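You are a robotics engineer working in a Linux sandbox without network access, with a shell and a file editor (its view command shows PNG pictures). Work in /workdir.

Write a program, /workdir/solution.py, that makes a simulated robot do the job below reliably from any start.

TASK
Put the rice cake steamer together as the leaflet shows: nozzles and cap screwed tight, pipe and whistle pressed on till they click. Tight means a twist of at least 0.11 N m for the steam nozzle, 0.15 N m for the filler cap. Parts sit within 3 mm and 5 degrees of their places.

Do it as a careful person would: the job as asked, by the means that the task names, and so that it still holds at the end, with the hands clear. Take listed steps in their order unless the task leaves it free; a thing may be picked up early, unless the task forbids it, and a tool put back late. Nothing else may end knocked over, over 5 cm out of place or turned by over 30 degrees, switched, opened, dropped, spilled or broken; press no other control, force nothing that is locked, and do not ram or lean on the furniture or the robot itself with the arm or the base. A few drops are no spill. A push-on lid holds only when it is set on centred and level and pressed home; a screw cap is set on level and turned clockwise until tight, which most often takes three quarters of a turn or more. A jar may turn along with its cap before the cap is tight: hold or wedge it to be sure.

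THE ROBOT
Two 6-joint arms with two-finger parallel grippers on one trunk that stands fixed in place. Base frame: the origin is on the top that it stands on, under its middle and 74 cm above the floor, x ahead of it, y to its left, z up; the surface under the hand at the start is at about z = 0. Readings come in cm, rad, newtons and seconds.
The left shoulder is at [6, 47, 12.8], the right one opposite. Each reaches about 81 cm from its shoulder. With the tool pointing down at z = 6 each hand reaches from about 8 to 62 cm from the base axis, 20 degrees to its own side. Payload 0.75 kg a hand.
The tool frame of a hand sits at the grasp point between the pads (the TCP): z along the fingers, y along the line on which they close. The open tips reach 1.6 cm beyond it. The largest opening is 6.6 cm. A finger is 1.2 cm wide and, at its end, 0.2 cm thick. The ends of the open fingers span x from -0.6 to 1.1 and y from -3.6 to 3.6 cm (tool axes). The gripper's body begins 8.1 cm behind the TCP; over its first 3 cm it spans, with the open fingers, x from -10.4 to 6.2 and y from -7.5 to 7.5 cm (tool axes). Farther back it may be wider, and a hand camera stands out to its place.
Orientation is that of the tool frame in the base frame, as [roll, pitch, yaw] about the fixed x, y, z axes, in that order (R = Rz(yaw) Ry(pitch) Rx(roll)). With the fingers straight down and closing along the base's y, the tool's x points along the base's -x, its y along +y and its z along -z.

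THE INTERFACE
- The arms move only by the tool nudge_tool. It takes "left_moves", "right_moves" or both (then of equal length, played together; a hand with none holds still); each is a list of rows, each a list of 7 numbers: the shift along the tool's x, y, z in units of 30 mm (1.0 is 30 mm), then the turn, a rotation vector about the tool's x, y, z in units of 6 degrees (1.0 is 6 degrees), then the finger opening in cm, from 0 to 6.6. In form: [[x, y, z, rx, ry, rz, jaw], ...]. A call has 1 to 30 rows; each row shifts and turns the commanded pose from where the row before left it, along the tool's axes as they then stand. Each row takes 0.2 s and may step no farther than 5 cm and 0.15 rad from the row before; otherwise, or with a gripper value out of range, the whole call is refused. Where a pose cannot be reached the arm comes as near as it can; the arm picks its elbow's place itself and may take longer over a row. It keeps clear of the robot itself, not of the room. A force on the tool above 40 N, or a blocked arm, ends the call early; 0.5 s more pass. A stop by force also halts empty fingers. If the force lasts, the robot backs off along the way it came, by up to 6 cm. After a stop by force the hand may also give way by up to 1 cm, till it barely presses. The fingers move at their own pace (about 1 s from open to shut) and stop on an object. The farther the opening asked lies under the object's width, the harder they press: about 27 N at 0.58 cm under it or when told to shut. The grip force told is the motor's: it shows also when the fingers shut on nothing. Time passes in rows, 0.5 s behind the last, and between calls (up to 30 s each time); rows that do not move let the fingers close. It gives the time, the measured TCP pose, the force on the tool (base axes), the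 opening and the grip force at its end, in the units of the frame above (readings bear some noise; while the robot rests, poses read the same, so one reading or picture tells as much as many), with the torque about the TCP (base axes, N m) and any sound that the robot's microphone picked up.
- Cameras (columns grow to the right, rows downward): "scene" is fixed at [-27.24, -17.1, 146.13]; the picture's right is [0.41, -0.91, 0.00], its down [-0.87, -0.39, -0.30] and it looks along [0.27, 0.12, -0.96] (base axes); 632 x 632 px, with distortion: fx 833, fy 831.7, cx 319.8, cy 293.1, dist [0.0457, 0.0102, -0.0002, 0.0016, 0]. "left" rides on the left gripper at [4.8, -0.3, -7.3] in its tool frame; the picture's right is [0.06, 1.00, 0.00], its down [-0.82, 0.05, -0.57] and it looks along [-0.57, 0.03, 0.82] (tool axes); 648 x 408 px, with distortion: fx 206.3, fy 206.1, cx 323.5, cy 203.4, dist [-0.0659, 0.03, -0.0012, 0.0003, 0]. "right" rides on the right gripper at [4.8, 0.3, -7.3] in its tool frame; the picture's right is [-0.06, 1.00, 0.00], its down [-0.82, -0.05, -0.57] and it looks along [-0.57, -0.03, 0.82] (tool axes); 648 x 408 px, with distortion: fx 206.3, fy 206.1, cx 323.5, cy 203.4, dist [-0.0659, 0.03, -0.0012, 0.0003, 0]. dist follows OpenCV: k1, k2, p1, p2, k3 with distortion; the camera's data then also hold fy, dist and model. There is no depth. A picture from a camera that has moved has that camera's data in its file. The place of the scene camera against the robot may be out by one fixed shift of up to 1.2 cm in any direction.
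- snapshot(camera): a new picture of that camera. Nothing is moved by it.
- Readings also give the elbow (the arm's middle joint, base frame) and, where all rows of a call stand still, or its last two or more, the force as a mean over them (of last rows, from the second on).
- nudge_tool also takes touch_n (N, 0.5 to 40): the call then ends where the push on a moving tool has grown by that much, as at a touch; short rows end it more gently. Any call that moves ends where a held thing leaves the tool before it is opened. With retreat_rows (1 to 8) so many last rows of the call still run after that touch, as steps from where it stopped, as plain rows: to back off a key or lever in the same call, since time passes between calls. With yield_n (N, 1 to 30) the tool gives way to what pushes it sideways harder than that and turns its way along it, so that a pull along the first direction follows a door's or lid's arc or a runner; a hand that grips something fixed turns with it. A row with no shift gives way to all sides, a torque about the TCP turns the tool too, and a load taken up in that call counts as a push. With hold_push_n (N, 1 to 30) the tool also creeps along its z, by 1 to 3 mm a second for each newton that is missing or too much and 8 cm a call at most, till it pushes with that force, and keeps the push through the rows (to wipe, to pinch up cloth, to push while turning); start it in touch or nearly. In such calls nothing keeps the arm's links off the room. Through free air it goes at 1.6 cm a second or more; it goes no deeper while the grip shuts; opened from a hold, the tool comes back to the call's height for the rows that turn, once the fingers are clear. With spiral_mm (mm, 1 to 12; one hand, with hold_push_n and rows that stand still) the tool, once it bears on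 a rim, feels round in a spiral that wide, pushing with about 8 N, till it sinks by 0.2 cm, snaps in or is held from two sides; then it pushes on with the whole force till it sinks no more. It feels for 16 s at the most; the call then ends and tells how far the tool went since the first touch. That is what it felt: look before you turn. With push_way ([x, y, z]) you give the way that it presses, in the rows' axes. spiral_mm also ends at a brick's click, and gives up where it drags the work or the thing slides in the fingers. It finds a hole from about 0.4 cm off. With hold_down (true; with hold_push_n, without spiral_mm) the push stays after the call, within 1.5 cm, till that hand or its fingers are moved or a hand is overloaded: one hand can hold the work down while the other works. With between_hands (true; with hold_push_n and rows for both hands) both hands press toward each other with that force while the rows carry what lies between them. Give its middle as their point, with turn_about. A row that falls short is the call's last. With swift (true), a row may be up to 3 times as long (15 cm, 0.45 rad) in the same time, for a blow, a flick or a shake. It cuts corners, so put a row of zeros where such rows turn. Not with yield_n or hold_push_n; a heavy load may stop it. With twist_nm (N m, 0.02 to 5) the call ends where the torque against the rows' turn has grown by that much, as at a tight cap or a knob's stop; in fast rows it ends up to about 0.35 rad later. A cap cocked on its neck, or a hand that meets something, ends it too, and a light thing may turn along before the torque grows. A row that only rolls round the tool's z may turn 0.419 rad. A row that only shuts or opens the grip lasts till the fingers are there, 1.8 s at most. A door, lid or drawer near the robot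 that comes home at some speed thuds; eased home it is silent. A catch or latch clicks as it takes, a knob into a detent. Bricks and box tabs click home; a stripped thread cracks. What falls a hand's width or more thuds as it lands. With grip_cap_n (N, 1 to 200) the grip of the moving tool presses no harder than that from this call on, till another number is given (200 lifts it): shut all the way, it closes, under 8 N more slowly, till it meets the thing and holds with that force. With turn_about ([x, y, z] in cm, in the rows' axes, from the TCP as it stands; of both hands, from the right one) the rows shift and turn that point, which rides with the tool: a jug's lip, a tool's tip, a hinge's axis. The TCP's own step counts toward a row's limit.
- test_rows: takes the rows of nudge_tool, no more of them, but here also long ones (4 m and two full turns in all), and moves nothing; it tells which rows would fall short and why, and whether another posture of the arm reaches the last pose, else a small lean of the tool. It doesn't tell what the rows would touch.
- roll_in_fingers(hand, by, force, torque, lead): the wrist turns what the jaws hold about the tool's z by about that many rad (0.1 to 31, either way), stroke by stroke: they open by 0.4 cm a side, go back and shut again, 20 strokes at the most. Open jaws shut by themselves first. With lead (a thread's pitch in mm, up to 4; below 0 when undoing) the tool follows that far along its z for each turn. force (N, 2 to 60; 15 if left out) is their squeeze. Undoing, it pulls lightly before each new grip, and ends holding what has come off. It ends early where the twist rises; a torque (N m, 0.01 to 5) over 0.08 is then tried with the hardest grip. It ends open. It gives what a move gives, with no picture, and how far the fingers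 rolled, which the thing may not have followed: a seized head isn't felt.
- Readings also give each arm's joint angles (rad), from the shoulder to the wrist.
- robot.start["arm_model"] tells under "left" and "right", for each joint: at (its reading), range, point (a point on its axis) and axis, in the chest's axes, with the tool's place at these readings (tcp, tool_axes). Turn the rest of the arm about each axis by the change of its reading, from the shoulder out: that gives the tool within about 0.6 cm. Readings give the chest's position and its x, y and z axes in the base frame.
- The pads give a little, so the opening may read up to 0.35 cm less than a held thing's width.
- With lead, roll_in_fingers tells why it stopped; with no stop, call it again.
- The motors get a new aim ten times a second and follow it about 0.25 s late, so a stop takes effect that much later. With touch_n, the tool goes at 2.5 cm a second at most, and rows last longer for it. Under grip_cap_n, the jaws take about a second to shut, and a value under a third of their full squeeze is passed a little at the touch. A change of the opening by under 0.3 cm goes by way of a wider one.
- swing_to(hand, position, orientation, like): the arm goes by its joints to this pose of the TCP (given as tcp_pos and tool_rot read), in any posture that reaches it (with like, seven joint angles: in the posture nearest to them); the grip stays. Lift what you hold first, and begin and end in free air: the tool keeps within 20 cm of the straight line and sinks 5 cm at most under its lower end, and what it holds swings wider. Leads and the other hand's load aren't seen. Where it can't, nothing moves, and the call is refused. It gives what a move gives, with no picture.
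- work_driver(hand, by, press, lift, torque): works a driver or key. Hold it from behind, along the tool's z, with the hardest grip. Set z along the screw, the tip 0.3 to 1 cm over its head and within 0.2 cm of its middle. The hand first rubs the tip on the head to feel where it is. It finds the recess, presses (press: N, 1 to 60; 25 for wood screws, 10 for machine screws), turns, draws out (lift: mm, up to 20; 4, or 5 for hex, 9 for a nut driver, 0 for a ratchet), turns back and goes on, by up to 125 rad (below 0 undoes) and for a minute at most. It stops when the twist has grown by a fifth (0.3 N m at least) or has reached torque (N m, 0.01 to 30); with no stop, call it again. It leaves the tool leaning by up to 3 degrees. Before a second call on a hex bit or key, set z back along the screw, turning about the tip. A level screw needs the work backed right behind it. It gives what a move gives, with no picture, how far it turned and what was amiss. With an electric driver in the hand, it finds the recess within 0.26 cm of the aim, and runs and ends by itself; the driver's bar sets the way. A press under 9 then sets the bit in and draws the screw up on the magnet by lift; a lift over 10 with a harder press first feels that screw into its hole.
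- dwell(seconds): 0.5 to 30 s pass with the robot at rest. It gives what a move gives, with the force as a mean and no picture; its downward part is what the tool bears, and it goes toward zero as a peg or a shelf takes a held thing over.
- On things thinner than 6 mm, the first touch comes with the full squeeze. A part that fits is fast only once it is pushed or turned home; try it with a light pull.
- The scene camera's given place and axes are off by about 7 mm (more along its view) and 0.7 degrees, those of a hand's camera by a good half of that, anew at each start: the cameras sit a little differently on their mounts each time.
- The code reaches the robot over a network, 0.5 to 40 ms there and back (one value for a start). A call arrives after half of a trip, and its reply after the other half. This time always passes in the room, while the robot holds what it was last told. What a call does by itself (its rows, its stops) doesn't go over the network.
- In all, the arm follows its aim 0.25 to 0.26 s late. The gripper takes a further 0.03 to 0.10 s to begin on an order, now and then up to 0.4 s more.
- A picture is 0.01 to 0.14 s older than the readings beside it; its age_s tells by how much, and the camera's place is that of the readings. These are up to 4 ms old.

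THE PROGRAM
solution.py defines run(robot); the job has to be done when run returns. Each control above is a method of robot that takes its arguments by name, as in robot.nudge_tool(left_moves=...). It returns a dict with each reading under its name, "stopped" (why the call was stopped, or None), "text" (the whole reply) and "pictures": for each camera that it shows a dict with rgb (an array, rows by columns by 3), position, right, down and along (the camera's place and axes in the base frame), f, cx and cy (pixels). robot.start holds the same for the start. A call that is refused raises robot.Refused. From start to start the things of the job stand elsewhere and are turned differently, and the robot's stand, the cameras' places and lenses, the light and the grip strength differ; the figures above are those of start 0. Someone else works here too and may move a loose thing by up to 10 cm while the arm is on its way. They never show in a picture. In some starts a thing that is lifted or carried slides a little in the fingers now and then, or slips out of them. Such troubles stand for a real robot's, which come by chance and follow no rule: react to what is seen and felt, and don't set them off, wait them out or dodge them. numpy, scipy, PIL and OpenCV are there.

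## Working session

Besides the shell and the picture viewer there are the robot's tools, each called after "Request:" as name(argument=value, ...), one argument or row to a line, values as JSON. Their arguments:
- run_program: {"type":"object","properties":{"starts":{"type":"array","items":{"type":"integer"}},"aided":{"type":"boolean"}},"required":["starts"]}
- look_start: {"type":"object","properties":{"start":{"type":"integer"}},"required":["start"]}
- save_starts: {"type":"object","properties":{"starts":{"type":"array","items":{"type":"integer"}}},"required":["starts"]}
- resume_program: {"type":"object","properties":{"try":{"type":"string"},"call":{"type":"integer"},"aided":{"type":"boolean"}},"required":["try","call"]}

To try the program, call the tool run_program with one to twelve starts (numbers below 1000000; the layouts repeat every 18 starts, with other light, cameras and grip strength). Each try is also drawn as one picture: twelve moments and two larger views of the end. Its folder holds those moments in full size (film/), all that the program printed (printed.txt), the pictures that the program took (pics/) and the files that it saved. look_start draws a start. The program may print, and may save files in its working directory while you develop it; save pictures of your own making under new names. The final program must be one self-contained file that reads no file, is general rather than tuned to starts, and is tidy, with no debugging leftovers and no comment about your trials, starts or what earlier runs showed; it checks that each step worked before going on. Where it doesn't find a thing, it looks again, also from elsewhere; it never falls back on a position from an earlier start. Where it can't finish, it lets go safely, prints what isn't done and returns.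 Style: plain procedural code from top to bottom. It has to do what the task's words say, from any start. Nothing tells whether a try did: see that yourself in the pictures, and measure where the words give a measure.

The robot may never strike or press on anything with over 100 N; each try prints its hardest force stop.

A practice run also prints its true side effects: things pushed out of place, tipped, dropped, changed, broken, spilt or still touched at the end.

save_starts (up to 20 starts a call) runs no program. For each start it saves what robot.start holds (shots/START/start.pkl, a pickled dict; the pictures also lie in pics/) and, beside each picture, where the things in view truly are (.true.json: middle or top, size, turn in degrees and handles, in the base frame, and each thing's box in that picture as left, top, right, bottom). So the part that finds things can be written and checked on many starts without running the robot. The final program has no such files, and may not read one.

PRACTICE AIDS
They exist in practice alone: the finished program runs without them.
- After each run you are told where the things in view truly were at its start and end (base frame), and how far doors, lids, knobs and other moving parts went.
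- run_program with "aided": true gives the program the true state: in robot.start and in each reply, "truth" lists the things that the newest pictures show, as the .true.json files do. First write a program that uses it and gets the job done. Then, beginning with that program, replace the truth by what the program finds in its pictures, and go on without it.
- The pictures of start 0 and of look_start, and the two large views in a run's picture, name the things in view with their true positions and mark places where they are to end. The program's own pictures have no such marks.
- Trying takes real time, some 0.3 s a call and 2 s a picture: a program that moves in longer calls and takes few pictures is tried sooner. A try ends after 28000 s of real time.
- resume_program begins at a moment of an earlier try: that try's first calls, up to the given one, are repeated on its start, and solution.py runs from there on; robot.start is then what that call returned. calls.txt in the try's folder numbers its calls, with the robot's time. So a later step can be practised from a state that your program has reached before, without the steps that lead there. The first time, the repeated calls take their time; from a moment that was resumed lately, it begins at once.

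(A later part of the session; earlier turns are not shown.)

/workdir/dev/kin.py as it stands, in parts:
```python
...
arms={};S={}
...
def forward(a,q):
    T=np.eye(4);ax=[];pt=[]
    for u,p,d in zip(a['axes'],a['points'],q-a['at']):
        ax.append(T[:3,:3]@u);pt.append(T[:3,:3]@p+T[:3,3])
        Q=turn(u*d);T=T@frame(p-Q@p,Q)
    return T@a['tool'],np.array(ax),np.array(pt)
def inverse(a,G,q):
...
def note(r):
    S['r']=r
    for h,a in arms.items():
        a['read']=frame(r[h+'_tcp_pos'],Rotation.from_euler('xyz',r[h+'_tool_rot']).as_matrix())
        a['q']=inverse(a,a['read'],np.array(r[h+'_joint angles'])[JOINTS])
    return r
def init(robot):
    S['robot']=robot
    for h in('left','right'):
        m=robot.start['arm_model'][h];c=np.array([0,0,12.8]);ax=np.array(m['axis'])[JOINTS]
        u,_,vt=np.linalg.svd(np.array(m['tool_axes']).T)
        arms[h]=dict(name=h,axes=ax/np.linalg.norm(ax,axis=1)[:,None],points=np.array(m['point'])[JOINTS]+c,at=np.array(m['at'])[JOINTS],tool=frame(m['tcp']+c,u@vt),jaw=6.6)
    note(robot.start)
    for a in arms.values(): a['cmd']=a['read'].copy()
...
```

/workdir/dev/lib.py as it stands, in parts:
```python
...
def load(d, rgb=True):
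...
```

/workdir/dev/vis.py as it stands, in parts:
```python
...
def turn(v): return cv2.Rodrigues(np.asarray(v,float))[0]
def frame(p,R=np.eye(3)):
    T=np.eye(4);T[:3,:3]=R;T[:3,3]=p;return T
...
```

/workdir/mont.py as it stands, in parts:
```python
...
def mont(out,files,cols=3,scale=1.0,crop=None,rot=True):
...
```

```bash
cd /workdir; cat dev/lib.py dev/vis.py; cat mont.py; ls *.py; cat dev/t11.py 2>/dev/null || cat t11.py
```

```text
import numpy as np, cv2, pickle, glob, json, os, sys
from scipy.spatial.transform import Rotation as Rot
np.set_printoptions(precision=2,suppress=True,linewidth=170)
sys.path.insert(0,'/workdir')
from mont import mont
def load(d, rgb=True):
    d='/workdir/runs/'+d if not d.startswith('/') else d
    log=pickle.load(open(d+'/log.pkl','rb'))
    files={c:sorted(glob.glob(f'{d}/pics/*_{c}.png'),key=lambda f:int(os.path.basename(f).split('_')[0])) for c in('left','right','scene')}
    n={c:0 for c in files}; last=None; shots=[]
    for i,e in enumerate(log):
        if 'clock' in e['r']: last=e['r']
        for c,p in e['r']['pictures'].items():
            p=dict(p); p['file']=files[c][n[c]] if n[c]<len(files[c]) else None; n[c]+=1
            if rgb and p['file']: p['rgb']=cv2.imread(p['file'])[:,:,::-1].copy()
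            shots.append(dict(cam=c,pic=p,r=last,i=i,truth=e['r'].get('truth'),note=e['note']))
    return log,shots
def campose(p):
    R=np.array([p['right'],p['down'],p['along']]).T
    u,_,vt=np.linalg.svd(R)
    return np.array(p['position'],float),u@vt
def proj(p,Xc):
    Xc=np.asarray(Xc,float)
    x=Xc[...,0]/Xc[...,2];y=Xc[...,1]/Xc[...,2];k1,k2,p1,p2,k3=p['dist'];r2=x*x+y*y
    g=1+r2*(k1+r2*(k2+r2*k3))
    return np.stack([p['f']*(x*g+2*p1*x*y+p2*(r2+2*x*x))+p['cx'],p['fy']*(y*g+p1*(r2+2*y*y)+2*p2*x*y)+p['cy']],-1)
def K(p): return np.array([[p['f'],0,p['cx']],[0,p['fy'],p['cy']],[0,0,1]])
def rays(p,uv):
    x=cv2.undistortPointsIter(np.asarray(uv,float).reshape(-1,1,2),K(p),np.array(p['dist'],float),None,None,(3,50,1e-9)).reshape(-1,2)
    return np.c_[x,np.ones(len(x))]
def things(t): return t['things'] if isinstance(t,dict) else t
def fk(m,q,full=False):
    R=np.eye(3);t=np.zeros(3);ax=[];pt=[]
    for j in (0,1,3,4,5,6):
        a=np.array(m['axis'][j],float);a/=np.linalg.norm(a);p=np.array(m['point'][j])
        ax.append(R@a);pt.append(R@p+t+[0,0,12.8])
        Q=Rot.from_rotvec(a*(q[j]-m['at'][j])).as_matrix()
        t=t+R@(p-Q@p);R=R@Q
    u,_,vt=np.linalg.svd(np.array(m['tool_axes']).T)
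    o=(R@np.array(m['tcp'])+t+[0,0,12.8],R@u@vt)
    return o+(np.array(ax),np.array(pt)) if full else o
def pose(r,h):
    return np.array(r[h+'_tcp_pos']), Rot.from_euler('xyz',r[h+'_tool_rot']).as_matrix()
J=[0,1,3,4,5,6]
def ik(m,p,R,q):
    q=np.array(q,float)
    for _ in range(20):
        t,Q,ax,pt=fk(m,q,True)
        e=np.r_[p-t,20*Rot.from_matrix(R@Q.T).as_rotvec()]
        if abs(e).max()<1e-4: break
        A=np.c_[np.cross(ax,t-pt),20*ax].T
        q[J]+=np.linalg.solve(A.T@A+1e-3*np.eye(6),A.T@e)
    return q
import numpy as np, cv2
from scipy.spatial.transform import Rotation
inv=np.linalg.inv
def turn(v): return cv2.Rodrigues(np.asarray(v,float))[0]
def frame(p,R=np.eye(3)):
    T=np.eye(4);T[:3,:3]=R;T[:3,3]=p;return T
def apply(T,X): return np.asarray(X)@T[:3,:3].T+T[:3,3]
def pixels(view,Xc):
    z=np.maximum(Xc[...,2],0.5)
    x=np.clip(Xc[...,0]/z,-3,3);y=np.clip(Xc[...,1]/z,-3,3);k1,k2,p1,p2,k3=view['dist'];r2=x*x+y*y
    g=1+r2*(k1+r2*(k2+r2*k3))
    return np.stack([view['f']*(x*g+2*p1*x*y+p2*(r2+2*x*x))+view['cx'],view['fy']*(y*g+p1*(r2+2*y*y)+2*p2*x*y)+view['cy']],-1)
def sample(im,uv,how=cv2.INTER_LINEAR):
    flat=uv.reshape(-1,2).astype(np.float32);n=len(flat)
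    flat=np.resize(flat,(-(-n//256),256,2))
    out=cv2.remap(im,flat,None,how,borderMode=cv2.BORDER_REPLICATE)
    return out.reshape(-1,*im.shape[2:])[:n].reshape(*uv.shape[:-1],*im.shape[2:])
def outline(shape,eye):
    wall=np.array(shape['wall'],float);bore=shape.get('bore',0);top=wall[-1,1]
    P=[];Tn=[];crease=[]
    rims=[(r,z,k in shape['rims']) for k,(r,z) in enumerate(wall)]+([(bore,top,True)] if bore else [])
    for r,z,c in rims:
        a=np.linspace(0,2*np.pi,int(14+24*r),endpoint=False)
        P.append(np.c_[r*np.cos(a),r*np.sin(a),z+0*a]);Tn.append(np.c_[-np.sin(a),np.cos(a),0*a]);crease.append(np.full(len(a),c))
    rho=np.hypot(*eye[:2])+1e-6;a0=np.arctan2(eye[1],eye[0])
    for (r0,z0),(r1,z1) in zip(wall,wall[1:]):
        if z1-z0<0.25: continue
        c=(r0+(r1-r0)/(z1-z0)*(eye[2]-z0))/rho
        if abs(c)<1:
            n=int(1+4*(z1-z0));s=(np.arange(n)[:,None]+.5)/n
            for a in (a0+np.arccos(c),a0-np.arccos(c)):
                A,B=(np.array([r*np.cos(a),r*np.sin(a),z]) for r,z in((r0,z0),(r1,z1)))
                P.append(A+s*(B-A));Tn.append(np.tile((B-A)/np.linalg.norm(B-A),(n,1)));crease.append(np.zeros(n,bool))
    P,Tn,crease=np.vstack(P),np.vstack(Tn),np.concatenate(crease)
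    d=P-eye;d/=np.linalg.norm(d,axis=1)[:,None]
    t=np.geomspace(.06,7,22);X=P[:,None]+np.r_[-t,t][:,None]*d[:,None]
    r=np.hypot(X[...,0],X[...,1]);z=X[...,2]
    solid=(z>0.005)&(z<top-.005)&(r<np.interp(z,wall[:,1],wall[:,0])-.005)&(r>bore+.005 if bore else True)
    edge=~solid[:,22:].any(1)
    keep=~solid[:,:22].any(1)&(edge|crease)
    return P[keep],Tn[keep],edge[keep]
def prepare(view):
    f=view['rgb'].astype(np.float32)
    R,G,B=f[...,0],f[...,1],f[...,2]
    view['feat']=np.dstack([(R+G+B)/3*0.6,(R-G)*1.2,(R+G)/2-B])
    return view
def contour(view,shape,T):
    C=inv(view['pose'])@T
    P,Tn,edge=outline(shape,inv(C)[:3,3])
    uv=pixels(view,apply(C,P));t=pixels(view,apply(C,P+.02*Tn))-uv
    t/=np.linalg.norm(t,axis=1)[:,None]+1e-9
    H,W=view['rgb'].shape[:2]
    ok=(uv>2).all(1)&(uv<[W-3,H-3]).all(1)
    return P[ok],uv[ok],t[ok][:,::-1]*[1,-1],edge[ok]
def edges(view,uv,n,reach):
    s=np.arange(-reach-1,reach+1.01,.25)
    t=n[:,::-1]*[1,-1]
    prof=sum(sample(view['feat'],uv[:,None]+s[:,None]*n[:,None]+k*t[:,None],cv2.INTER_CUBIC) for k in(-.8,0,.8))/3
    g=np.linalg.norm(prof[:,6:]-prof[:,:-6],axis=2);s=s[3:-3]
    peak=(g[:,1:-1]>=g[:,2:])&(g[:,1:-1]>g[:,:-2])
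    sc=peak*np.sqrt(g[:,1:-1])*np.exp(-.5*(s[1:-1]/reach)**2)
    k=sc.argmax(1)+1;i=np.arange(len(k))
    a,b,c=g[i,k-1],g[i,k],g[i,k+1]
    return s[k]+.125*(a-c)/np.minimum(a-2*b+c,-1e-6)*(sc.max(1)>0),b*(sc.max(1)>0)
import sys, cv2, numpy as np, glob, os
# usage: mont.py out cols scale [crop x0,y0,x1,y1] files...
def mont(out,files,cols=3,scale=1.0,crop=None,rot=True):
    ims=[]
    for f in files:
        im=cv2.imread(f) if isinstance(f,str) else f
        if crop: im=im[crop[1]:crop[3],crop[0]:crop[2]]
        if rot and isinstance(f,str) and 'scene' not in f: im=im[::-1,::-1]
        im=cv2.resize(np.ascontiguousarray(im),None,fx=scale,fy=scale,interpolation=cv2.INTER_CUBIC if scale>1 else cv2.INTER_AREA)
        if isinstance(f,str): cv2.putText(im,os.path.basename(f)[:-4],(3,14),0,0.5,(255,0,255),1)
        ims.append(im)
    H=max(i.shape[0] for i in ims);W=max(i.shape[1] for i in ims)
    n=-(-len(ims)//cols); o=np.zeros((n*H,cols*W,3),np.uint8)
    for k,i in enumerate(ims): o[k//cols*H:k//cols*H+i.shape[0],k%cols*W:k%cols*W+i.shape[1]]=i
    cv2.imwrite(out,o)
if __name__=='__main__':
    a=sys.argv[1:]; crop=None
    if ',' in a[3]: crop=[int(x) for x in a.pop(3).split(',')]
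    mont(a[0],a[3:],int(a[1]),float(a[2]),crop)
mont.py
solution.py
t1.py
t10.py
t11.py
t12.py
t13.py
t14.py
t15.py
t2.py
t3.py
t4.py
t5.py
t6.py
t7.py
t8.py
t9.py
from dev.lib import *
from dev.vis import *
from scipy.optimize import least_squares
from scipy.sparse import lil_matrix
MK=dict(
 nozzle=(lambda p:dict(wall=[(p[0],0),(p[0],p[1]),(p[2],p[1]+.001),(p[2],p[3]),(p[4],2.6)],rims=[1,4]),[1.97,1.2,1.43,2.35,1.15]),
 cap=(lambda p:dict(wall=[(p[0],0),(p[0],2)],rims=[1]),[1.87]),
 ring=(lambda p:dict(wall=[(p[0],0),(p[0],.5)],bore=p[1],rims=[1]),[1.9,1.36]),
 pipe=(lambda p:dict(wall=[(p[0],0),(p[0],6.5)],bore=p[1],rims=[1]),[.65,.43]),
 mould=(lambda p:dict(wall=[(p[0],0),(p[0],7)],bore=p[1],rims=[1]),[2.05,1.5]),
 lid=(lambda p:dict(wall=[(1.4,0),(1.4,p[0]-.001),(p[5],p[0]),(p[5],p[1]),(p[2],p[3]),(p[2],2.9),(p[4],3.1)],rims=[3]),[.7,1.1,.8,1.6,.65,2.1]),
 whistle=(lambda p:dict(wall=[(p[3],0),(p[3],p[0]),(p[1],p[2])],rims=[1]),[2.1,.5,2.7,1.1]),
 neck=(lambda p:dict(wall=[(p[0],0),(p[0],p[1]),(p[2],p[3])],bore=p[4],rims=[]),[1.3,1.45,1.15,1.7,1.03]),
 stud=(lambda p:dict(wall=[(p[0],0),(p[0],p[1]),(p[2],p[3])],rims=[]),[.5,.8,.4,1.0]),
 spigot=(lambda p:dict(wall=[(p[0],0),(p[0],p[1]),(.3,p[2])],rims=[]),[.4,1.3,1.5]))
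SP={k:np.array(v[1],float) for k,v in MK.items()}
def finger(f,s,w=3.3): return np.array([[f[0],s*(w+f[1]),-3],[f[2],s*(w+.1),f[7]],[f[2],s*w,f[7]],[f[3],s*w,f[7]],[f[4],s*w,-4]])
FP=np.array([1.0,2.2,.45,-.45,-1.2,0,0,1.6])
def fmask(v):
    m=np.zeros((408,648),'u1')
    for s in(-1,1):
        uv=pixels(v,apply(inv(v['mount']),finger(FP,s)));x=0 if s<0 else 648
        cv2.fillPoly(m,[np.r_[[[x,uv[0,1]-8]],uv,[[uv[-1,0]+s*30,408],[x,408]]].astype(np.int32)],1)
    return cv2.dilate(m,np.ones((7,7),'u1'))
views=[];runs=['003_start0','003_start1','003_start5','006_start0','006_start7','006_start10'];LM=[]
for d in runs:
    log,sh=load(d);T=things(log[0]['r']['truth']);am=log[0]['r']['arm_model']
    B=frame(np.array(T[0]['centre'])*[1,1,0],turn([0,0,np.radians(T[0]['yaw'])]))
    P={}
    for k,t in enumerate(T[1:]): P[k]=(t['name'].split()[-1],np.r_[t['centre'][:2],t['foot_top_z'][0]])
    P[15]=('whistle',(P[13][1]+P[14][1])/2)
    for s in sh[3:]:
        h=s['cam'];v=prepare(dict(s['pic']));v['read']=frame(*campose(v));tool=frame(*pose(s['r'],h))
        q=np.array(s['r'][h+'_joint angles']);_,_,ax,pt=fk(am[h],q,True)
        ms=[(1,0.8,(pt[1]+pt[2])/2),(2,0.9,(pt[2]+pt[4])/2),(5,0.8,0.6*pt[4]+0.4*tool[:3,3])]
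        v.update(ax=ax,pt=pt,tau=np.array([sum(ax[j]@np.cross((c-pt[j])/100,[0,0,-9.81*m]) for k,m,c in ms if k>=j) for j in range(6)]),m0=inv(tool)@v['read'],run=d,key=(d[4:],h),B=B,P=P,h=h)
        v['feat']=v['feat'].astype('f4');views.append(v)
for h in('left','right'):
    M=np.array([v['m0'] for v in views if v['h']==h]);m=np.median(M,0);u,_,vt=np.linalg.svd(m[:3,:3]);m[:3,:3]=u@vt;print(h,m[:3].round(4).tolist())
    for v in views:
        if v['h']==h: v['m0']=m
keys=sorted({v['key'] for v in views});starts=sorted({k[0] for k in keys})
def place(v,a,comp):
    dq=np.radians(a[:6]+comp*v['tau']);C=np.eye(4)
    for j in range(6):
        Q=turn(v['ax'][j]*dq[j]);C=C@frame(v['pt'][j]-Q@v['pt'][j],Q)
    E=frame(a[6:9],turn(np.radians(a[9:12])));v['mount']=v['m0']@E;v['pose']=C@v['read']@E
def marks(v,g,bo):
    B=v['B']@frame([bo[0],bo[1],0],turn([0,0,np.radians(bo[2])]))
    L=[('stud',[k*g[0],g[1],g[2]]) for k in(-1.5,-.5,.5,1.5)]+[('spigot',[g[3],g[4],g[2]]),('neck',[g[5],g[6],g[2]])]
    return [(n,apply(B,x)) for n,x in L]+list(v['P'].values())
def fitxy(v,kind,x,reach):
    sh=MK[kind][0](SP[kind]);x=x.copy()
    for r in ([reach] if reach>3 else [])+[2,1.2]:
        P,uv,n,e=contour(v,sh,frame(x));full=len(outline(sh,v['pose'][:3,3]-x)[0])
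        ok=sample(v['mask'],uv,cv2.INTER_NEAREST)==0 if len(uv) else []
        if np.sum(ok)<.9*full: return None
        P,uv,n=P[ok],uv[ok],n[ok]
        Jx=np.stack([(pixels(v,apply(inv(v['pose']),P+x+dd))-uv)*100 for dd in np.eye(3)[:2]*.01],2)
        if r>3:
            sft=np.mgrid[-r:r+1,-r:r+1].reshape(2,-1).T;X=uv+sft[:,None]
            g=np.linalg.norm(sample(v['feat'],X+n)-sample(v['feat'],X-n),axis=2);sc=(g/(g+25)).mean(1)
            x[:2]+=np.linalg.solve(Jx.mean(0),sft[sc.argmax()]);continue
        s,g=edges(v,uv,n,r);A=np.einsum('ni,nij->nj',n,Jx);dx=np.zeros(2)
        for _ in range(4):
            w=g/(g+15)/(1+((s-A@dx)/.5)**2);dx=np.linalg.solve((A.T*w)@A+1e-3*np.eye(2),(A.T*w)@s)
        x[:2]+=dx
    return x,w.mean(),(P,uv+s[:,None]*n,n,g)
def fpts(f,s):
    F=finger(f,s);return [(F[a],F[b],t) for a,b,ts in((0,1,np.linspace(.45,.92,8)),(2,3,np.linspace(.2,.8,5)),(3,4,np.linspace(.06,.8,10))) for t in ts]
def fuv(v,f):
    L=fpts(f,-1)+fpts(f,1);X=np.array([a+t*(b-a) for a,b,t in L]);D=np.array([b-a for a,b,t in L]);M=inv(v['mount'])
    uv=pixels(v,apply(M,X));t=pixels(v,apply(M,X+.01*D))-uv;t/=np.linalg.norm(t,axis=1)[:,None];return uv,t[:,::-1]*[1,-1]
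def finger_edges(vs,f):
    grey=np.mean([v['rgb'].mean(2) for v in vs],0).astype('f4');uv,n=fuv(vs[0],f);h=len(uv)//2;out=[]
    for U,N,s in((uv[:h],n[:h],-1),(uv[h:],-n[h:],1)):
        N=N*np.sign(N[10,0]*-s)
        sft=np.mgrid[-24:25,-24:25].reshape(2,-1).T;X=U+sft[:,None]
        a,b=sample(grey,X+2*N),sample(grey,X-2*N);U=U+sft[((a-b)/(a+b+20)).mean(1).argmax()]
        t=np.arange(-5,5.01,.25);pr=sample(grey,U[:,None]+t[:,None]*N[:,None],cv2.INTER_CUBIC);gr=pr[:,6:]-pr[:,:-6];w=np.maximum(gr-.7*gr.max(1)[:,None],0)
        out.append(U+N*((w@t[3:-3])/w.sum(1))[:,None])
    return np.vstack(out),n
```

```bash
cd /workdir; cat t15.py; cat t4.py; cat shots/0/pics/*scene.true.json | head -c 5000; ls shots/0 shots/0/pics runs/006_start0 | head -50
```

```text
from dev.lib import *
from dev.vis import *
src=open('t11.py').read();exec(src[src.index('def finger(f'):src.index('FP=np')]);exec(src[src.index('def marks'):src.index('def fitxy')]);exec(src[src.index('def fpts'):src.index('def finger_edges')])
O,FE,keys,starts=pickle.load(open('v/O.pkl','rb'));A0,comp,g0,BO,SP,_=pickle.load(open('v/cal.pkl','rb'))
FP0=np.array([1.86,1.84,.88,-.14,-1.05,0,0,1.52]);nK=len(keys);nS=len(starts)
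def run(extra):
    blocks=dict(A=(A0.copy(),0,np.array([3]*6+[.3]*3+[.4]*3)),g=(g0.copy(),g0,1),FP=(FP0.copy(),FP0,np.array([.01,.01,.2,.2,.2,1,1,.2])),BO=(np.zeros((nS,3)),0,np.array([.03,.03,.3])),DX=(np.zeros((nS,16,2)),0,.04))
    for k,(shp,sd) in extra.items(): blocks[k]=(np.zeros(shp),0,sd)
    P={k:b[0] for k,b in blocks.items()};off={};n=0
    for k in P: off[k]=n;n+=P[k].size
    def get(k,ki): 
        return (P[k] if k in P else 0)+(P[k+'_'][ki] if k+'_' in P else 0)
    def vres(o):
        v,ki,si,li,uv=o;a=P['A'][ki]
        dq=np.radians(a[:6]+get('comp',ki)*v['tau']+get('dir',ki)*v['dir']+get('back',ki)*np.tanh(v['tau']/.05)+get('gain',ki)*(v['q']-[1,0,1.8,0,1.4,0]))
        Ln=get('len',ki)*np.ones(3);C=frame(get('base',ki)*np.ones(3));pt=v['pt']
        for j in range(6):
            Q=turn(v['ax'][j]*dq[j]);C=C@frame(pt[j]-Q@pt[j],Q)
        C[:3,3]+=Ln[0]*(pt[2]-pt[1])/30+Ln[1]*(pt[4]-pt[2])/30+Ln[2]*v['tool'][:3,2]
        T=C@v['read']@frame(a[6:9],turn(np.radians(a[9:12])));M=marks(v,P['g'],P['BO'][si])
        X=np.array([M[l][1]+[0,0,.8]+(np.r_[P['DX'][si,l-6],0] if l>=6 else 0) for l in li])
        return (pixels(v,apply(inv(T),X))-uv).ravel()
    def fres(ki):
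        (uv,nn),v=FE[ki];a=P['A'][ki];v['mount']=v['m0']@frame(a[6:9],turn(np.radians(a[9:12])));return ((fuv(v,P['FP'])[0]-uv)*nn).sum(1)*.7
    for it in range(5):
        sd=np.concatenate([np.broadcast_to(b[2],P[k].shape).ravel() for k,b in blocks.items()]);x=np.concatenate([P[k].ravel() for k in P]);x0=np.concatenate([np.broadcast_to(b[1],P[k].shape).ravel() for k,b in blocks.items()])
        H=np.diag((.3/sd)**2);b=H@(x0-x);cost=0
        def add(f,idx):
            nonlocal cost
            r=f();Jm=[]
            for k,i in idx:
                fl=P[k].reshape(-1);fl[i]+=1e-3;Jm.append((f()-r)*1e3);fl[i]-=1e-3
            Jm=np.array(Jm).T;w=1/(1+(r/(2,1,.6,.6,.6)[it])**2);I=[off[k]+i for k,i in idx];H[np.ix_(I,I)]+=(Jm.T*w)@Jm;b[I]-=(Jm.T*w)@r;cost+=np.log1p((r/.5)**2).sum()
        for o in O:
            ki,si=o[1:3];idx=[('A',12*ki+i) for i in range(12)]+[('g',i) for i in range(7)]+[('BO',3*si+i) for i in range(3)]+[('DX',32*si+2*(l-6)+i) for l in o[3] if l>5 for i in(0,1)]
            for k in extra: m=P[k].shape[-1];idx+=[(k,(m*ki if k[-1]=='_' else 0)+i) for i in range(m)]
            add(lambda:vres(o),idx)
        for ki in range(nK): add(lambda:fres(ki),[('A',12*ki+i) for i in range(6,12)]+[('FP',i) for i in range(8)])
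        x=x+np.linalg.solve(H,b)
        for k in P: P[k]=x[off[k]:off[k]+P[k].size].reshape(P[k].shape)
    rb=np.concatenate([vres(o) for o in O if o[3].min()<6]);rm=np.concatenate([vres(o) for o in O if o[3].min()>=6]);rf=np.concatenate([fres(k) for k in range(nK)])
    print(list(extra),'cost %.0f'%cost,'boiler',np.percentile(abs(rb),[50,90]),'mat',np.percentile(abs(rm),[50,90]),'fing',np.percentile(abs(rf),[50,90]),'g',P['g'],'FP',P['FP'][[2,3,4,7]]);print('    ',{k:P[k] if k[-1]!='_' else P[k].std(0) for k in extra},flush=True)
    return P
c={'comp':(6,1)}
if __name__=='__main__':
  for e in ({},c,dict(c,dir=(6,.3)),dict(c,back=(6,.3)),dict(c,gain=(6,1)),dict(c,len=(3,.3)),dict(c,base_=((nK,3),.3)),dict(c,len_=((nK,3),.2)),dict(c,comp_=((nK,6),.1)),dict(c,gain_=((nK,6),.5))): run(e)
from dev.lib import *
from scipy.optimize import least_squares
import itertools
F0=np.array([[-10.05,-3.3,9.3],[-3.35,-3.3,9.3],[3.35,-3.3,9.3],[10.05,-3.3,9.3],[6.7,4.2,9.4]])
def blobs(rgb):
    f=rgb.astype('f4')+3
    br=(f[...,0]-f[...,2])/f.sum(2)
    m=((br>0.2)&(f[...,0]>1.1*f[...,1])&(f[...,0]>45)).astype('u1')
    m=cv2.morphologyEx(m,cv2.MORPH_CLOSE,np.ones((3,3)))
    cs,_=cv2.findContours(m,cv2.RETR_EXTERNAL,cv2.CHAIN_APPROX_NONE)
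    o=[]
    for c in cs:
        h=cv2.convexHull(c);M=cv2.moments(h)
        if 15<M['m00']<500: o.append([M['m10']/M['m00'],M['m01']/M['m00'],M['m00']])
    return np.array(o).reshape(-1,3)
obs=[]
for d in ('003_start0','003_start1','003_start5'):
    log,sh=load(d);b=things(log[0]['r']['truth'])[0];am=log[0]['r']['arm_model']
    B=Rot.from_euler('z',b['yaw'],degrees=True).as_matrix();c=np.array(b['centre'])*[1,1,0]
    for s in sh[3:]:
        p=s['pic'];t,R=campose(p);Xc=(F0@B.T+c-t)@R;uv=proj(p,Xc);bl=blobs(p['rgb'])
        h=s['cam'];tp,TR=pose(s['r'],h);fp,FR=fk(am[h],s['r'][h+'_joint angles'])
        area=(206/np.linalg.norm(Xc,axis=1))**2
        best=None
        for i in range(5):
          for k in range(len(bl)):
            sft=bl[k,:2]-uv[i]
            if np.linalg.norm(sft)>35: continue
            D=np.linalg.norm(uv[:,None]+sft-bl[None,:,:2],axis=2)+100*(np.abs(np.log(bl[None,:,2]/area[:,None]))>0.8)
            sc=np.minimum(D.min(1),12).sum()
            if best is None or sc<best[0]: best=(sc,D.argmin(1),D.min(1)<12)
        if best is None: continue
        ok=best[2]&(Xc[:,2]>3)
        obs.append(dict(d=d,h=h,p={k:v for k,v in p.items() if k!='rgb'},idx=np.where(ok)[0],uv=bl[best[1][ok],:2],q=np.array(s['r'][h+'_joint angles']),tp=tp,TR=TR,B=B,c=c,am=am[h],r=s['r'],cmd=s['note']['cmd'][h]))
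        if len(obs)%16==1: print(ok.sum(),'fk',fp-tp,Rot.from_matrix(FR@TR.T).as_rotvec(degrees=True),'cam',TR.T@(t-tp),(TR.T@R).round(4).ravel().tolist())
pickle.dump(obs,open('v/obs.pkl','wb'))
print([len(o['idx']) for o in obs])
{"time_s": 0.0, "things": [{"name": "boiler", "centre": [18.2, -1.2, 5.1], "size": [32.6, 15.0, 10.2], "yaw": -88.0, "tilt": 0, "foot_top_z": [0.0, 10.2], "box": [262, 198, 445, 337]}, {"name": "bamboo mould", "centre": [25.2, 30.8, 4.3], "size": [4.1, 4.1, 7.0], "yaw": 83.0, "tilt": 0, "foot_top_z": [0.8, 7.8], "box": [195, 150, 223, 186]}, {"name": "mould lid", "centre": [24.2, 22.9, 2.4], "size": [4.2, 4.2, 3.1], "yaw": 83.0, "tilt": 0, "foot_top_z": [0.8, 3.9], "box": [236, 183, 258, 205]}, {"name": "bamboo mould", "centre": [17.9, 31.7, 4.3], "size": [4.1, 4.1, 7.0], "yaw": 83.0, "tilt": 0, "foot_top_z": [0.8, 7.8], "box": [172, 182, 201, 218]}, {"name": "mould lid", "centre": [16.9, 23.8, 2.4], "size": [4.2, 4.2, 3.1], "yaw": 83.0, "tilt": 0, "foot_top_z": [0.8, 3.9], "box": [214, 215, 237, 237]}, {"name": "bamboo mould", "centre": [10.5, 32.6, 4.3], "size": [4.1, 4.1, 7.0], "yaw": 83.0, "tilt": 0, "foot_top_z": [0.8, 7.8], "box": [149, 214, 179, 249]}, {"name": "mould lid", "centre": [9.5, 24.7, 2.4], "size": [4.2, 4.2, 3.1], "yaw": 83.0, "tilt": 0, "foot_top_z": [0.8, 3.9], "box": [192, 248, 215, 270]}, {"name": "bamboo mould", "centre": [3.2, 33.5, 4.3], "size": [4.1, 4.1, 7.0], "yaw": 83.0, "tilt": 0, "foot_top_z": [0.8, 7.8], "box": [125, 249, 156, 283]}, {"name": "mould lid", "centre": [2.2, 25.6, 2.4], "size": [4.2, 4.2, 3.1], "yaw": 83.0, "tilt": 0, "foot_top_z": [0.8, 3.9], "box": [169, 280, 190, 303]}, {"name": "sealing ring", "centre": [4.8, -33.0, 1.9], "size": [3.8, 3.8, 0.5], "yaw": 86.0, "tilt": 0, "foot_top_z": [1.6, 2.1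], "box": [481, 399, 504, 422]}, {"name": "steam nozzle", "centre": [27.5, -26.6, 2.1], "size": [4.0, 4.0, 2.6], "yaw": 86.0, "tilt": 0, "foot_top_z": [0.8, 3.4], "box": [492, 271, 515, 294]}, {"name": "steam nozzle", "centre": [20.2, -26.1, 2.1], "size": [4.0, 4.0, 2.6], "yaw": 86.0, "tilt": 0, "foot_top_z": [0.8, 3.4], "box": [474, 305, 498, 328]}, {"name": "steam nozzle", "centre": [12.8, -25.6, 2.1], "size": [4.0, 4.0, 2.6], "yaw": 86.0, "tilt": 0, "foot_top_z": [0.8, 3.4], "box": [456, 341, 480, 364]}, {"name": "steam nozzle", "centre": [5.4, -25.0, 2.1], "size": [4.0, 4.0, 2.6], "yaw": 86.0, "tilt": 0, "foot_top_z": [0.8, 3.4], "box": [437, 378, 462, 401]}, {"name": "filler cap", "centre": [12.2, -33.5, 1.8], "size": [3.8, 3.8, 2.0], "yaw": 86.0, "tilt": 0, "foot_top_z": [0.8, 2.8], "box": [498, 362, 523, 385]}, {"name": "whistle pipe", "centre": [27.0, -34.6, 4.1], "size": [1.3, 1.3, 6.5], "yaw": 86.0, "tilt": 0, "foot_top_z": [0.8, 7.3], "box": [540, 289, 557, 307]}]}runs/006_start0:
calls.txt
film
film.png
log.pkl
out.txt
pics
printed.txt
solution.py

shots/0:
pics
start.pkl

shots/0/pics:
000_left.json
000_left.png
000_left.true.json
000_right.json
000_right.png
000_right.true.json
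000_scene.json
000_scene.png
000_scene.true.json
```

View /workdir/start0/pics/000_scene.png

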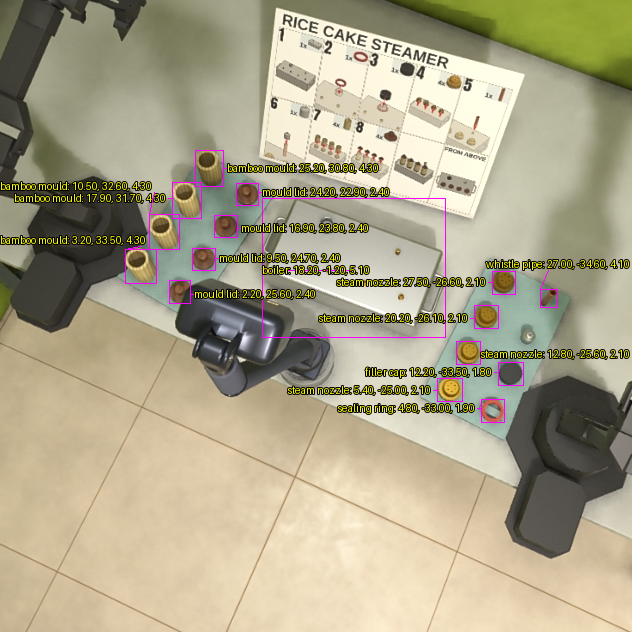

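```bash
cd /workdir; ls runs/006_start0/pics | grep png | tr '\n' ' '; python3 mont.py v/m.png 3 0.8 $(ls runs/006_start0/pics/*_right.png | sed -n '2p;4p;5p;7p;9p;11p;12p;13p;14p')
```

```text
000_left.png 000_right.png 000_scene.png 007_right.png 009_right.png 011_right.png 022_right.png 024_right.png 035_right.png 046_right.png 048_right.png 050_right.png 061_right.png 072_right.png 082_right.png 085_right.png 087_right.png 090_right.png 093_left.png 096_left.png 098_left.png 109_left.png 111_left.png 122_left.png 132_left.png 135_left.png 137_left.png 147_left.png 158_left.png 168_left.png 170_left.png 172_left.png 175_left.png 
```

View /workdir/v/m.png

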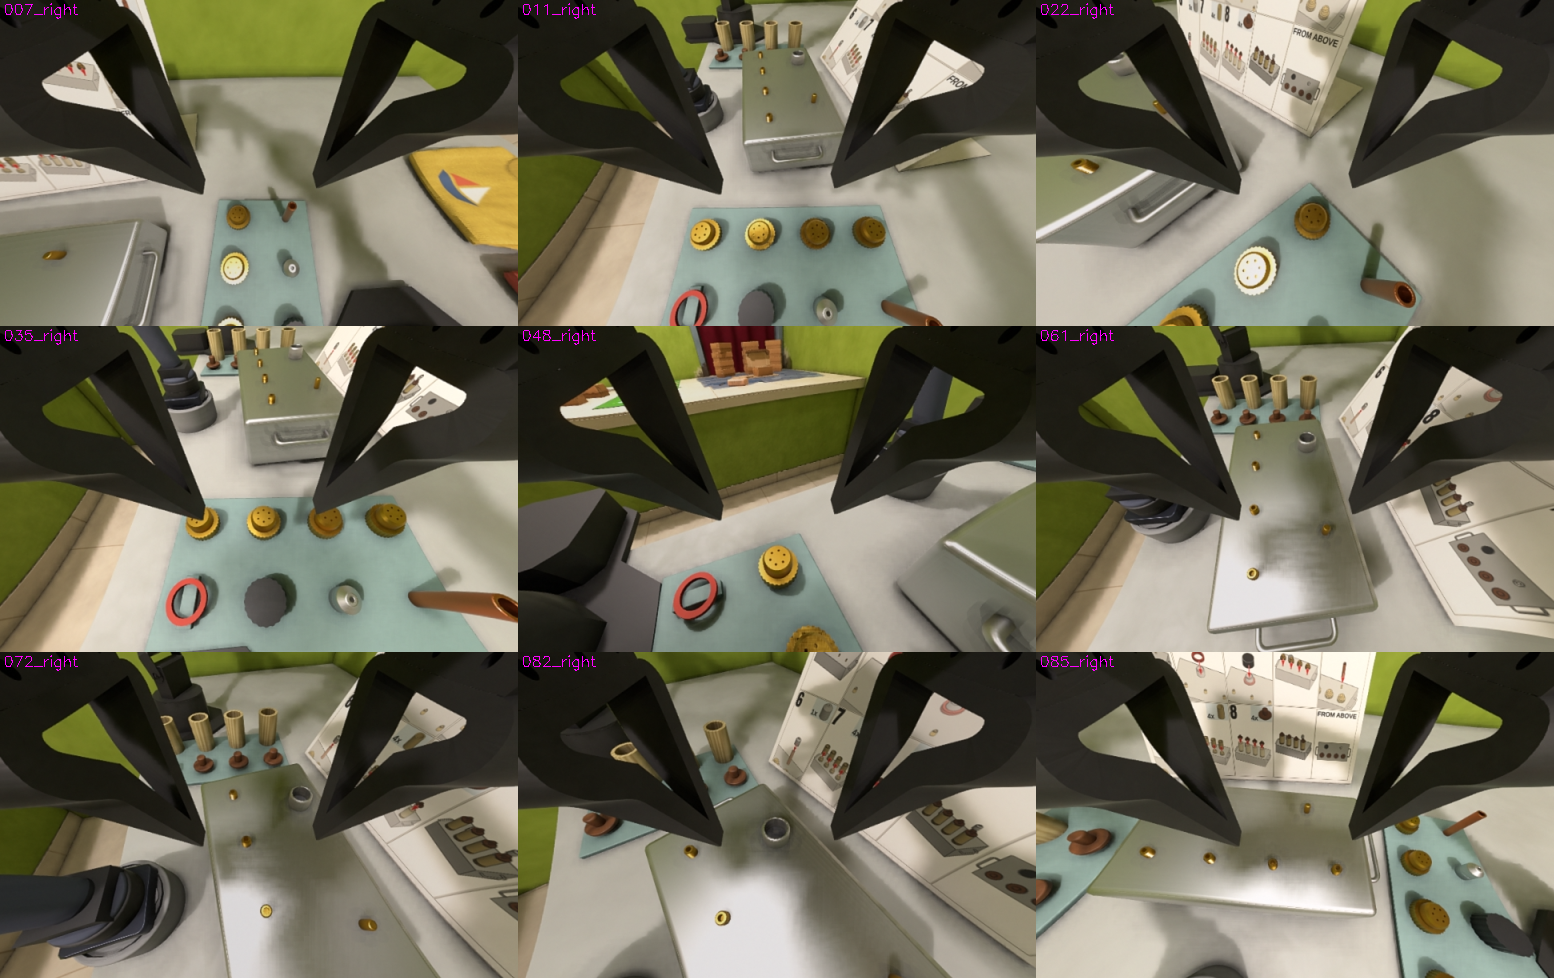

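```bash
cd /workdir; cat > t16.py <<'E'
from dev.lib import *
import dev.kin as k
D=[]
for d in ['006_start0','006_start7','006_start10']:
    log,_=load(d,False)
    class R: start=log[0]['r']
    k.init(R);out=[]
    for e in log[1:]:
        if e['call']!='nudge_tool': continue
        for h,a in k.arms.items():
            for row in e['kw'].get(h+'_moves',[]):
                a['cmd']=a['cmd']@k.frame(np.array(row[:3])*3,k.turn(np.radians(np.array(row[3:6])*6)))
        q0={h:a['q'].copy() for h,a in k.arms.items()}
        k.note(e['r'])
        for h,a in k.arms.items():
            if h+'_moves' not in e['kw']: continue
            T,ax,pt=k.forward(a,a['q']);A=np.c_[np.cross(ax,T[:3,3]-pt)/100,ax]
            tau=A@np.r_[e['r'][h+'_contact_force'],e['r'][h+'_ft_torque']]
            out.append((h,np.degrees(k.inverse(a,a['cmd'],a['q'])-a['q']),tau,np.degrees(a['q']),np.degrees(a['q']-q0[h])))
    for h in('left','right'):
        E=np.array([o[1] for o in out if o[0]==h]);Tq=np.array([o[2] for o in out if o[0]==h])
        s=[]
        for j in range(6):
            p=np.polyfit(E[:,j],Tq[:,j],1);s.append('%6.2f %5.2f (%4.2f/%4.2f)'%(p[0],p[1],np.std(Tq[:,j]-np.polyval(p,E[:,j])),Tq[:,j].std()))
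        print(d,h[0],' |'.join(s))
    D.append(out)
pickle.dump(D,open('v/D.pkl','wb'))
print(log[5]['r']['text'])
E
python3 t16.py; python3 mont.py v/m.png 6 0.42 $(for i in $(seq 0 17); do echo shots/$i/pics/000_scene.png; done)
```

```text
006_start0 l  -0.27 -0.02 (0.22/0.22) |  0.19  0.36 (0.52/0.54) | -2.98 -0.32 (1.20/1.53) | -0.02  0.02 (0.12/0.12) |  0.78  0.08 (0.93/0.95) | -0.01 -0.00 (0.02/0.02)
006_start0 r  -0.11 -0.01 (0.23/0.23) |  0.21  0.39 (0.61/0.63) | -3.25 -0.84 (1.08/1.61) | -0.10  0.05 (0.13/0.13) |  1.09  0.19 (0.92/0.96) | -0.01 -0.01 (0.03/0.03)
006_start7 l  -0.20 -0.03 (0.25/0.26) |  0.31  0.12 (0.59/0.63) | -2.61 -0.16 (1.24/1.53) |  0.05 -0.02 (0.14/0.15) |  0.20 -0.04 (0.95/0.95) | -0.02 -0.01 (0.02/0.02)
006_start7 r  -0.29 -0.11 (0.24/0.25) |  0.25  0.35 (0.47/0.49) | -3.22 -1.11 (1.04/1.49) | -0.06  0.05 (0.12/0.13) |  0.60  0.04 (0.86/0.88) | -0.02 -0.01 (0.02/0.02)
006_start10 l  -0.11  0.03 (0.22/0.22) |  0.38  0.28 (0.44/0.49) | -1.68 -3.13 (1.22/1.50) |  0.02 -0.00 (0.13/0.13) |  0.63 -1.10 (0.86/0.88) | -0.01 -0.01 (0.02/0.02)
006_start10 r  -0.18 -0.04 (0.24/0.24) | -0.03  0.34 (0.53/0.53) | -3.54 -0.86 (0.98/1.50) | -0.03 -0.00 (0.14/0.14) |  1.16  0.03 (0.82/0.87) |  0.01 -0.00 (0.02/0.02)
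clock: 8.6
left_tcp_pos: [28.06, 35.07, 26.88]
left_tool_rot: [-3.128, -0.002, 2.621]
left_contact_force: [5.1, -3.5, 4.0]
left_ft_torque: [0.15, 0.1, -0.01]
left_grip_width: 6.62
left_grip_force: 0.1
left_joint angles: [0.485, -0.347, 0.0, 1.791, 0.014, 1.702, -0.035]
left_elbow: [2.1, 49.44, 42.82]
right_tcp_pos: [24.13, -29.07, 22.01]
right_tool_rot: [-3.131, 0.007, -3.138]
right_contact_force: [3.5, 2.8, 4.5]
right_ft_torque: [-0.19, 0.13, 0.03]
right_grip_width: 6.64
right_grip_force: 0.0
right_joint angles: [0.791, -0.342, 0.0, 1.95, -0.012, 1.538, 0.787]
right_elbow: [2.87, -50.32, 43.09]
right joints allow a turn about the tool's z of: [2.269, -3.84]
chest position: [0.0, 0.0, 12.8]
chest axes: [[1.0, 0.0, 0.0], [0.0, 1.0, 0.0], [0.0, 0.0, 1.0]]
```

View /workdir/v/m.png

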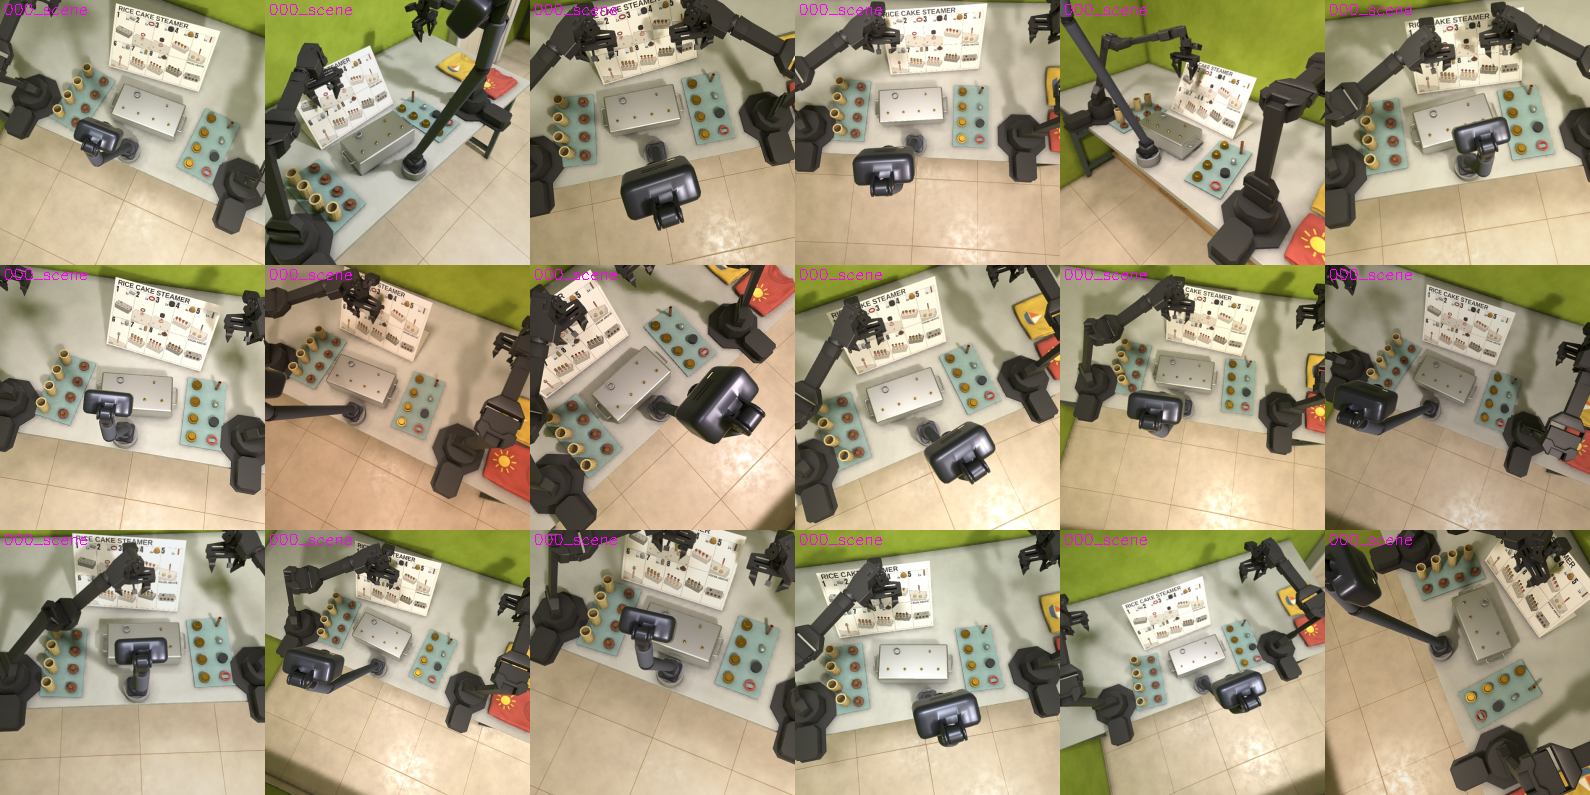

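```bash
cd /workdir; ls runs/006_start0/film; python3 - <<'E'
from dev.lib import *
log,_=load('006_start0',False)
for e in log[:12]:
    for c,p in e['r']['pictures'].items(): print(c,p)
print(log[0]['r']['arm_model']['right'])
a=cv2.imread('shots/4/pics/000_scene.png')[20:230,230:440];b=cv2.imread('shots/1/pics/000_scene.png')[110:320,60:270];c=cv2.imread('shots/2/pics/000_scene.png')[0:210,150:360];d=cv2.imread('shots/1/pics/000_scene.png')[0:210,310:520]
mont('v/m.png',[a,b,c,d],4,1.9)
E
```

```text
00_0s.png
01_12s.png
02_29s.png
03_41s.png
04_59s.png
05_71s.png
06_88s.png
07_99s.png
08_116s.png
09_130s.png
10_154s.png
11_165s.png
scene {'position': array([-27.24, -17.1 , 146.13]), 'right': array([ 0.41, -0.91,  0.  ]), 'down': array([-0.87, -0.39, -0.3 ]), 'along': array([ 0.27,  0.12, -0.96]), 'f': 833.0, 'cx': 319.8, 'cy': 293.1, 'fy': 831.7, 'dist': array([ 0.05,  0.01, -0.  ,  0.  ,  0.  ]), 'model': 'radial', 'age_s': 0.035}
right {'position': array([ 25.33, -46.66,  39.71]), 'right': array([ 0.06,  1.  , -0.  ]), 'down': array([ 0.82, -0.05,  0.57]), 'along': array([ 0.57, -0.03, -0.82]), 'f': 206.3, 'cx': 323.5, 'cy': 203.4, 'fy': 206.1, 'dist': array([-0.07,  0.03, -0.  ,  0.  ,  0.  ]), 'model': 'radial', 'age_s': 0.042}
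left {'position': array([25.33, 46.74, 39.98]), 'right': array([-0.06,  1.  ,  0.  ]), 'down': array([0.82, 0.05, 0.57]), 'along': array([ 0.57,  0.04, -0.82]), 'f': 206.3, 'cx': 323.5, 'cy': 203.4, 'fy': 206.1, 'dist': array([-0.07,  0.03, -0.  ,  0.  ,  0.  ]), 'model': 'radial', 'age_s': 0.022}
right {'position': array([ 19.26, -28.91,  29.52]), 'right': array([ 0.06,  1.  , -0.  ]), 'down': array([ 0.81, -0.04,  0.58]), 'along': array([ 0.58, -0.03, -0.81]), 'f': 206.3, 'cx': 323.5, 'cy': 203.4, 'fy': 206.1, 'dist': array([-0.07,  0.03, -0.  ,  0.  ,  0.  ]), 'model': 'radial', 'age_s': 0.034}
right {'position': array([  9.42, -28.33,  29.17]), 'right': array([ 0.06,  1.  , -0.01]), 'down': array([ 0.81, -0.04,  0.58]), 'along': array([ 0.58, -0.04, -0.81]), 'f': 206.3, 'cx': 323.5, 'cy': 203.4, 'fy': 206.1, 'dist': array([-0.07,  0.03, -0.  ,  0.  ,  0.  ]), 'model': 'radial', 'age_s': 0.028}
right {'position': array([ 14.59, -29.04,  25.26]), 'right': array([-1.  ,  0.07, -0.01]), 'down': array([0.05, 0.82, 0.56]), 'along': array([ 0.05,  0.56, -0.83]), 'f': 206.3, 'cx': 323.5, 'cy': 203.4, 'fy': 206.1, 'dist': array([-0.07,  0.03, -0.  ,  0.  ,  0.  ]), 'model': 'radial', 'age_s': 0.015}
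{'at': [0.00244, -0.33877, 0.0, 1.59575, -0.00244, 1.89141, -0.00175], 'range': [[-3.05433, 3.05433], [-1.81514, 1.22173], [0.0, 0.0], [0.03491, 3.10669], [-3.05433, 3.05433], [-1.8326, 2.19911], [-3.05433, 3.05433]], 'point': [[6.0, -47.0, -4.8], [6.0, -47.0, 0.0], [6.0, -47.0, 0.0], [1.65, -47.01, 30.28], [20.67, -46.97, 36.45], [30.18, -46.94, 39.54], [30.11, -46.97, 29.06]], 'axis': [[0.0, 0.0, 1.0], [-0.0024, 1.0, 0.0], [0.0, 0.0, 0.0], [-0.0024, 1.0, 0.0], [0.9512, 0.0023, 0.3087], [-0.0016, 1.0, -0.0024], [-0.0068, -0.0024, -1.0]], 'slides': [False, False, False, False, False, False, False], 'tcp': [30.06, -46.99, 19.56], 'tool_axes': [[-1.0, -0.0026, 0.006], [-0.0026, 1.0, -0.0024], [-0.006, -0.0024, -1.0]]}
```

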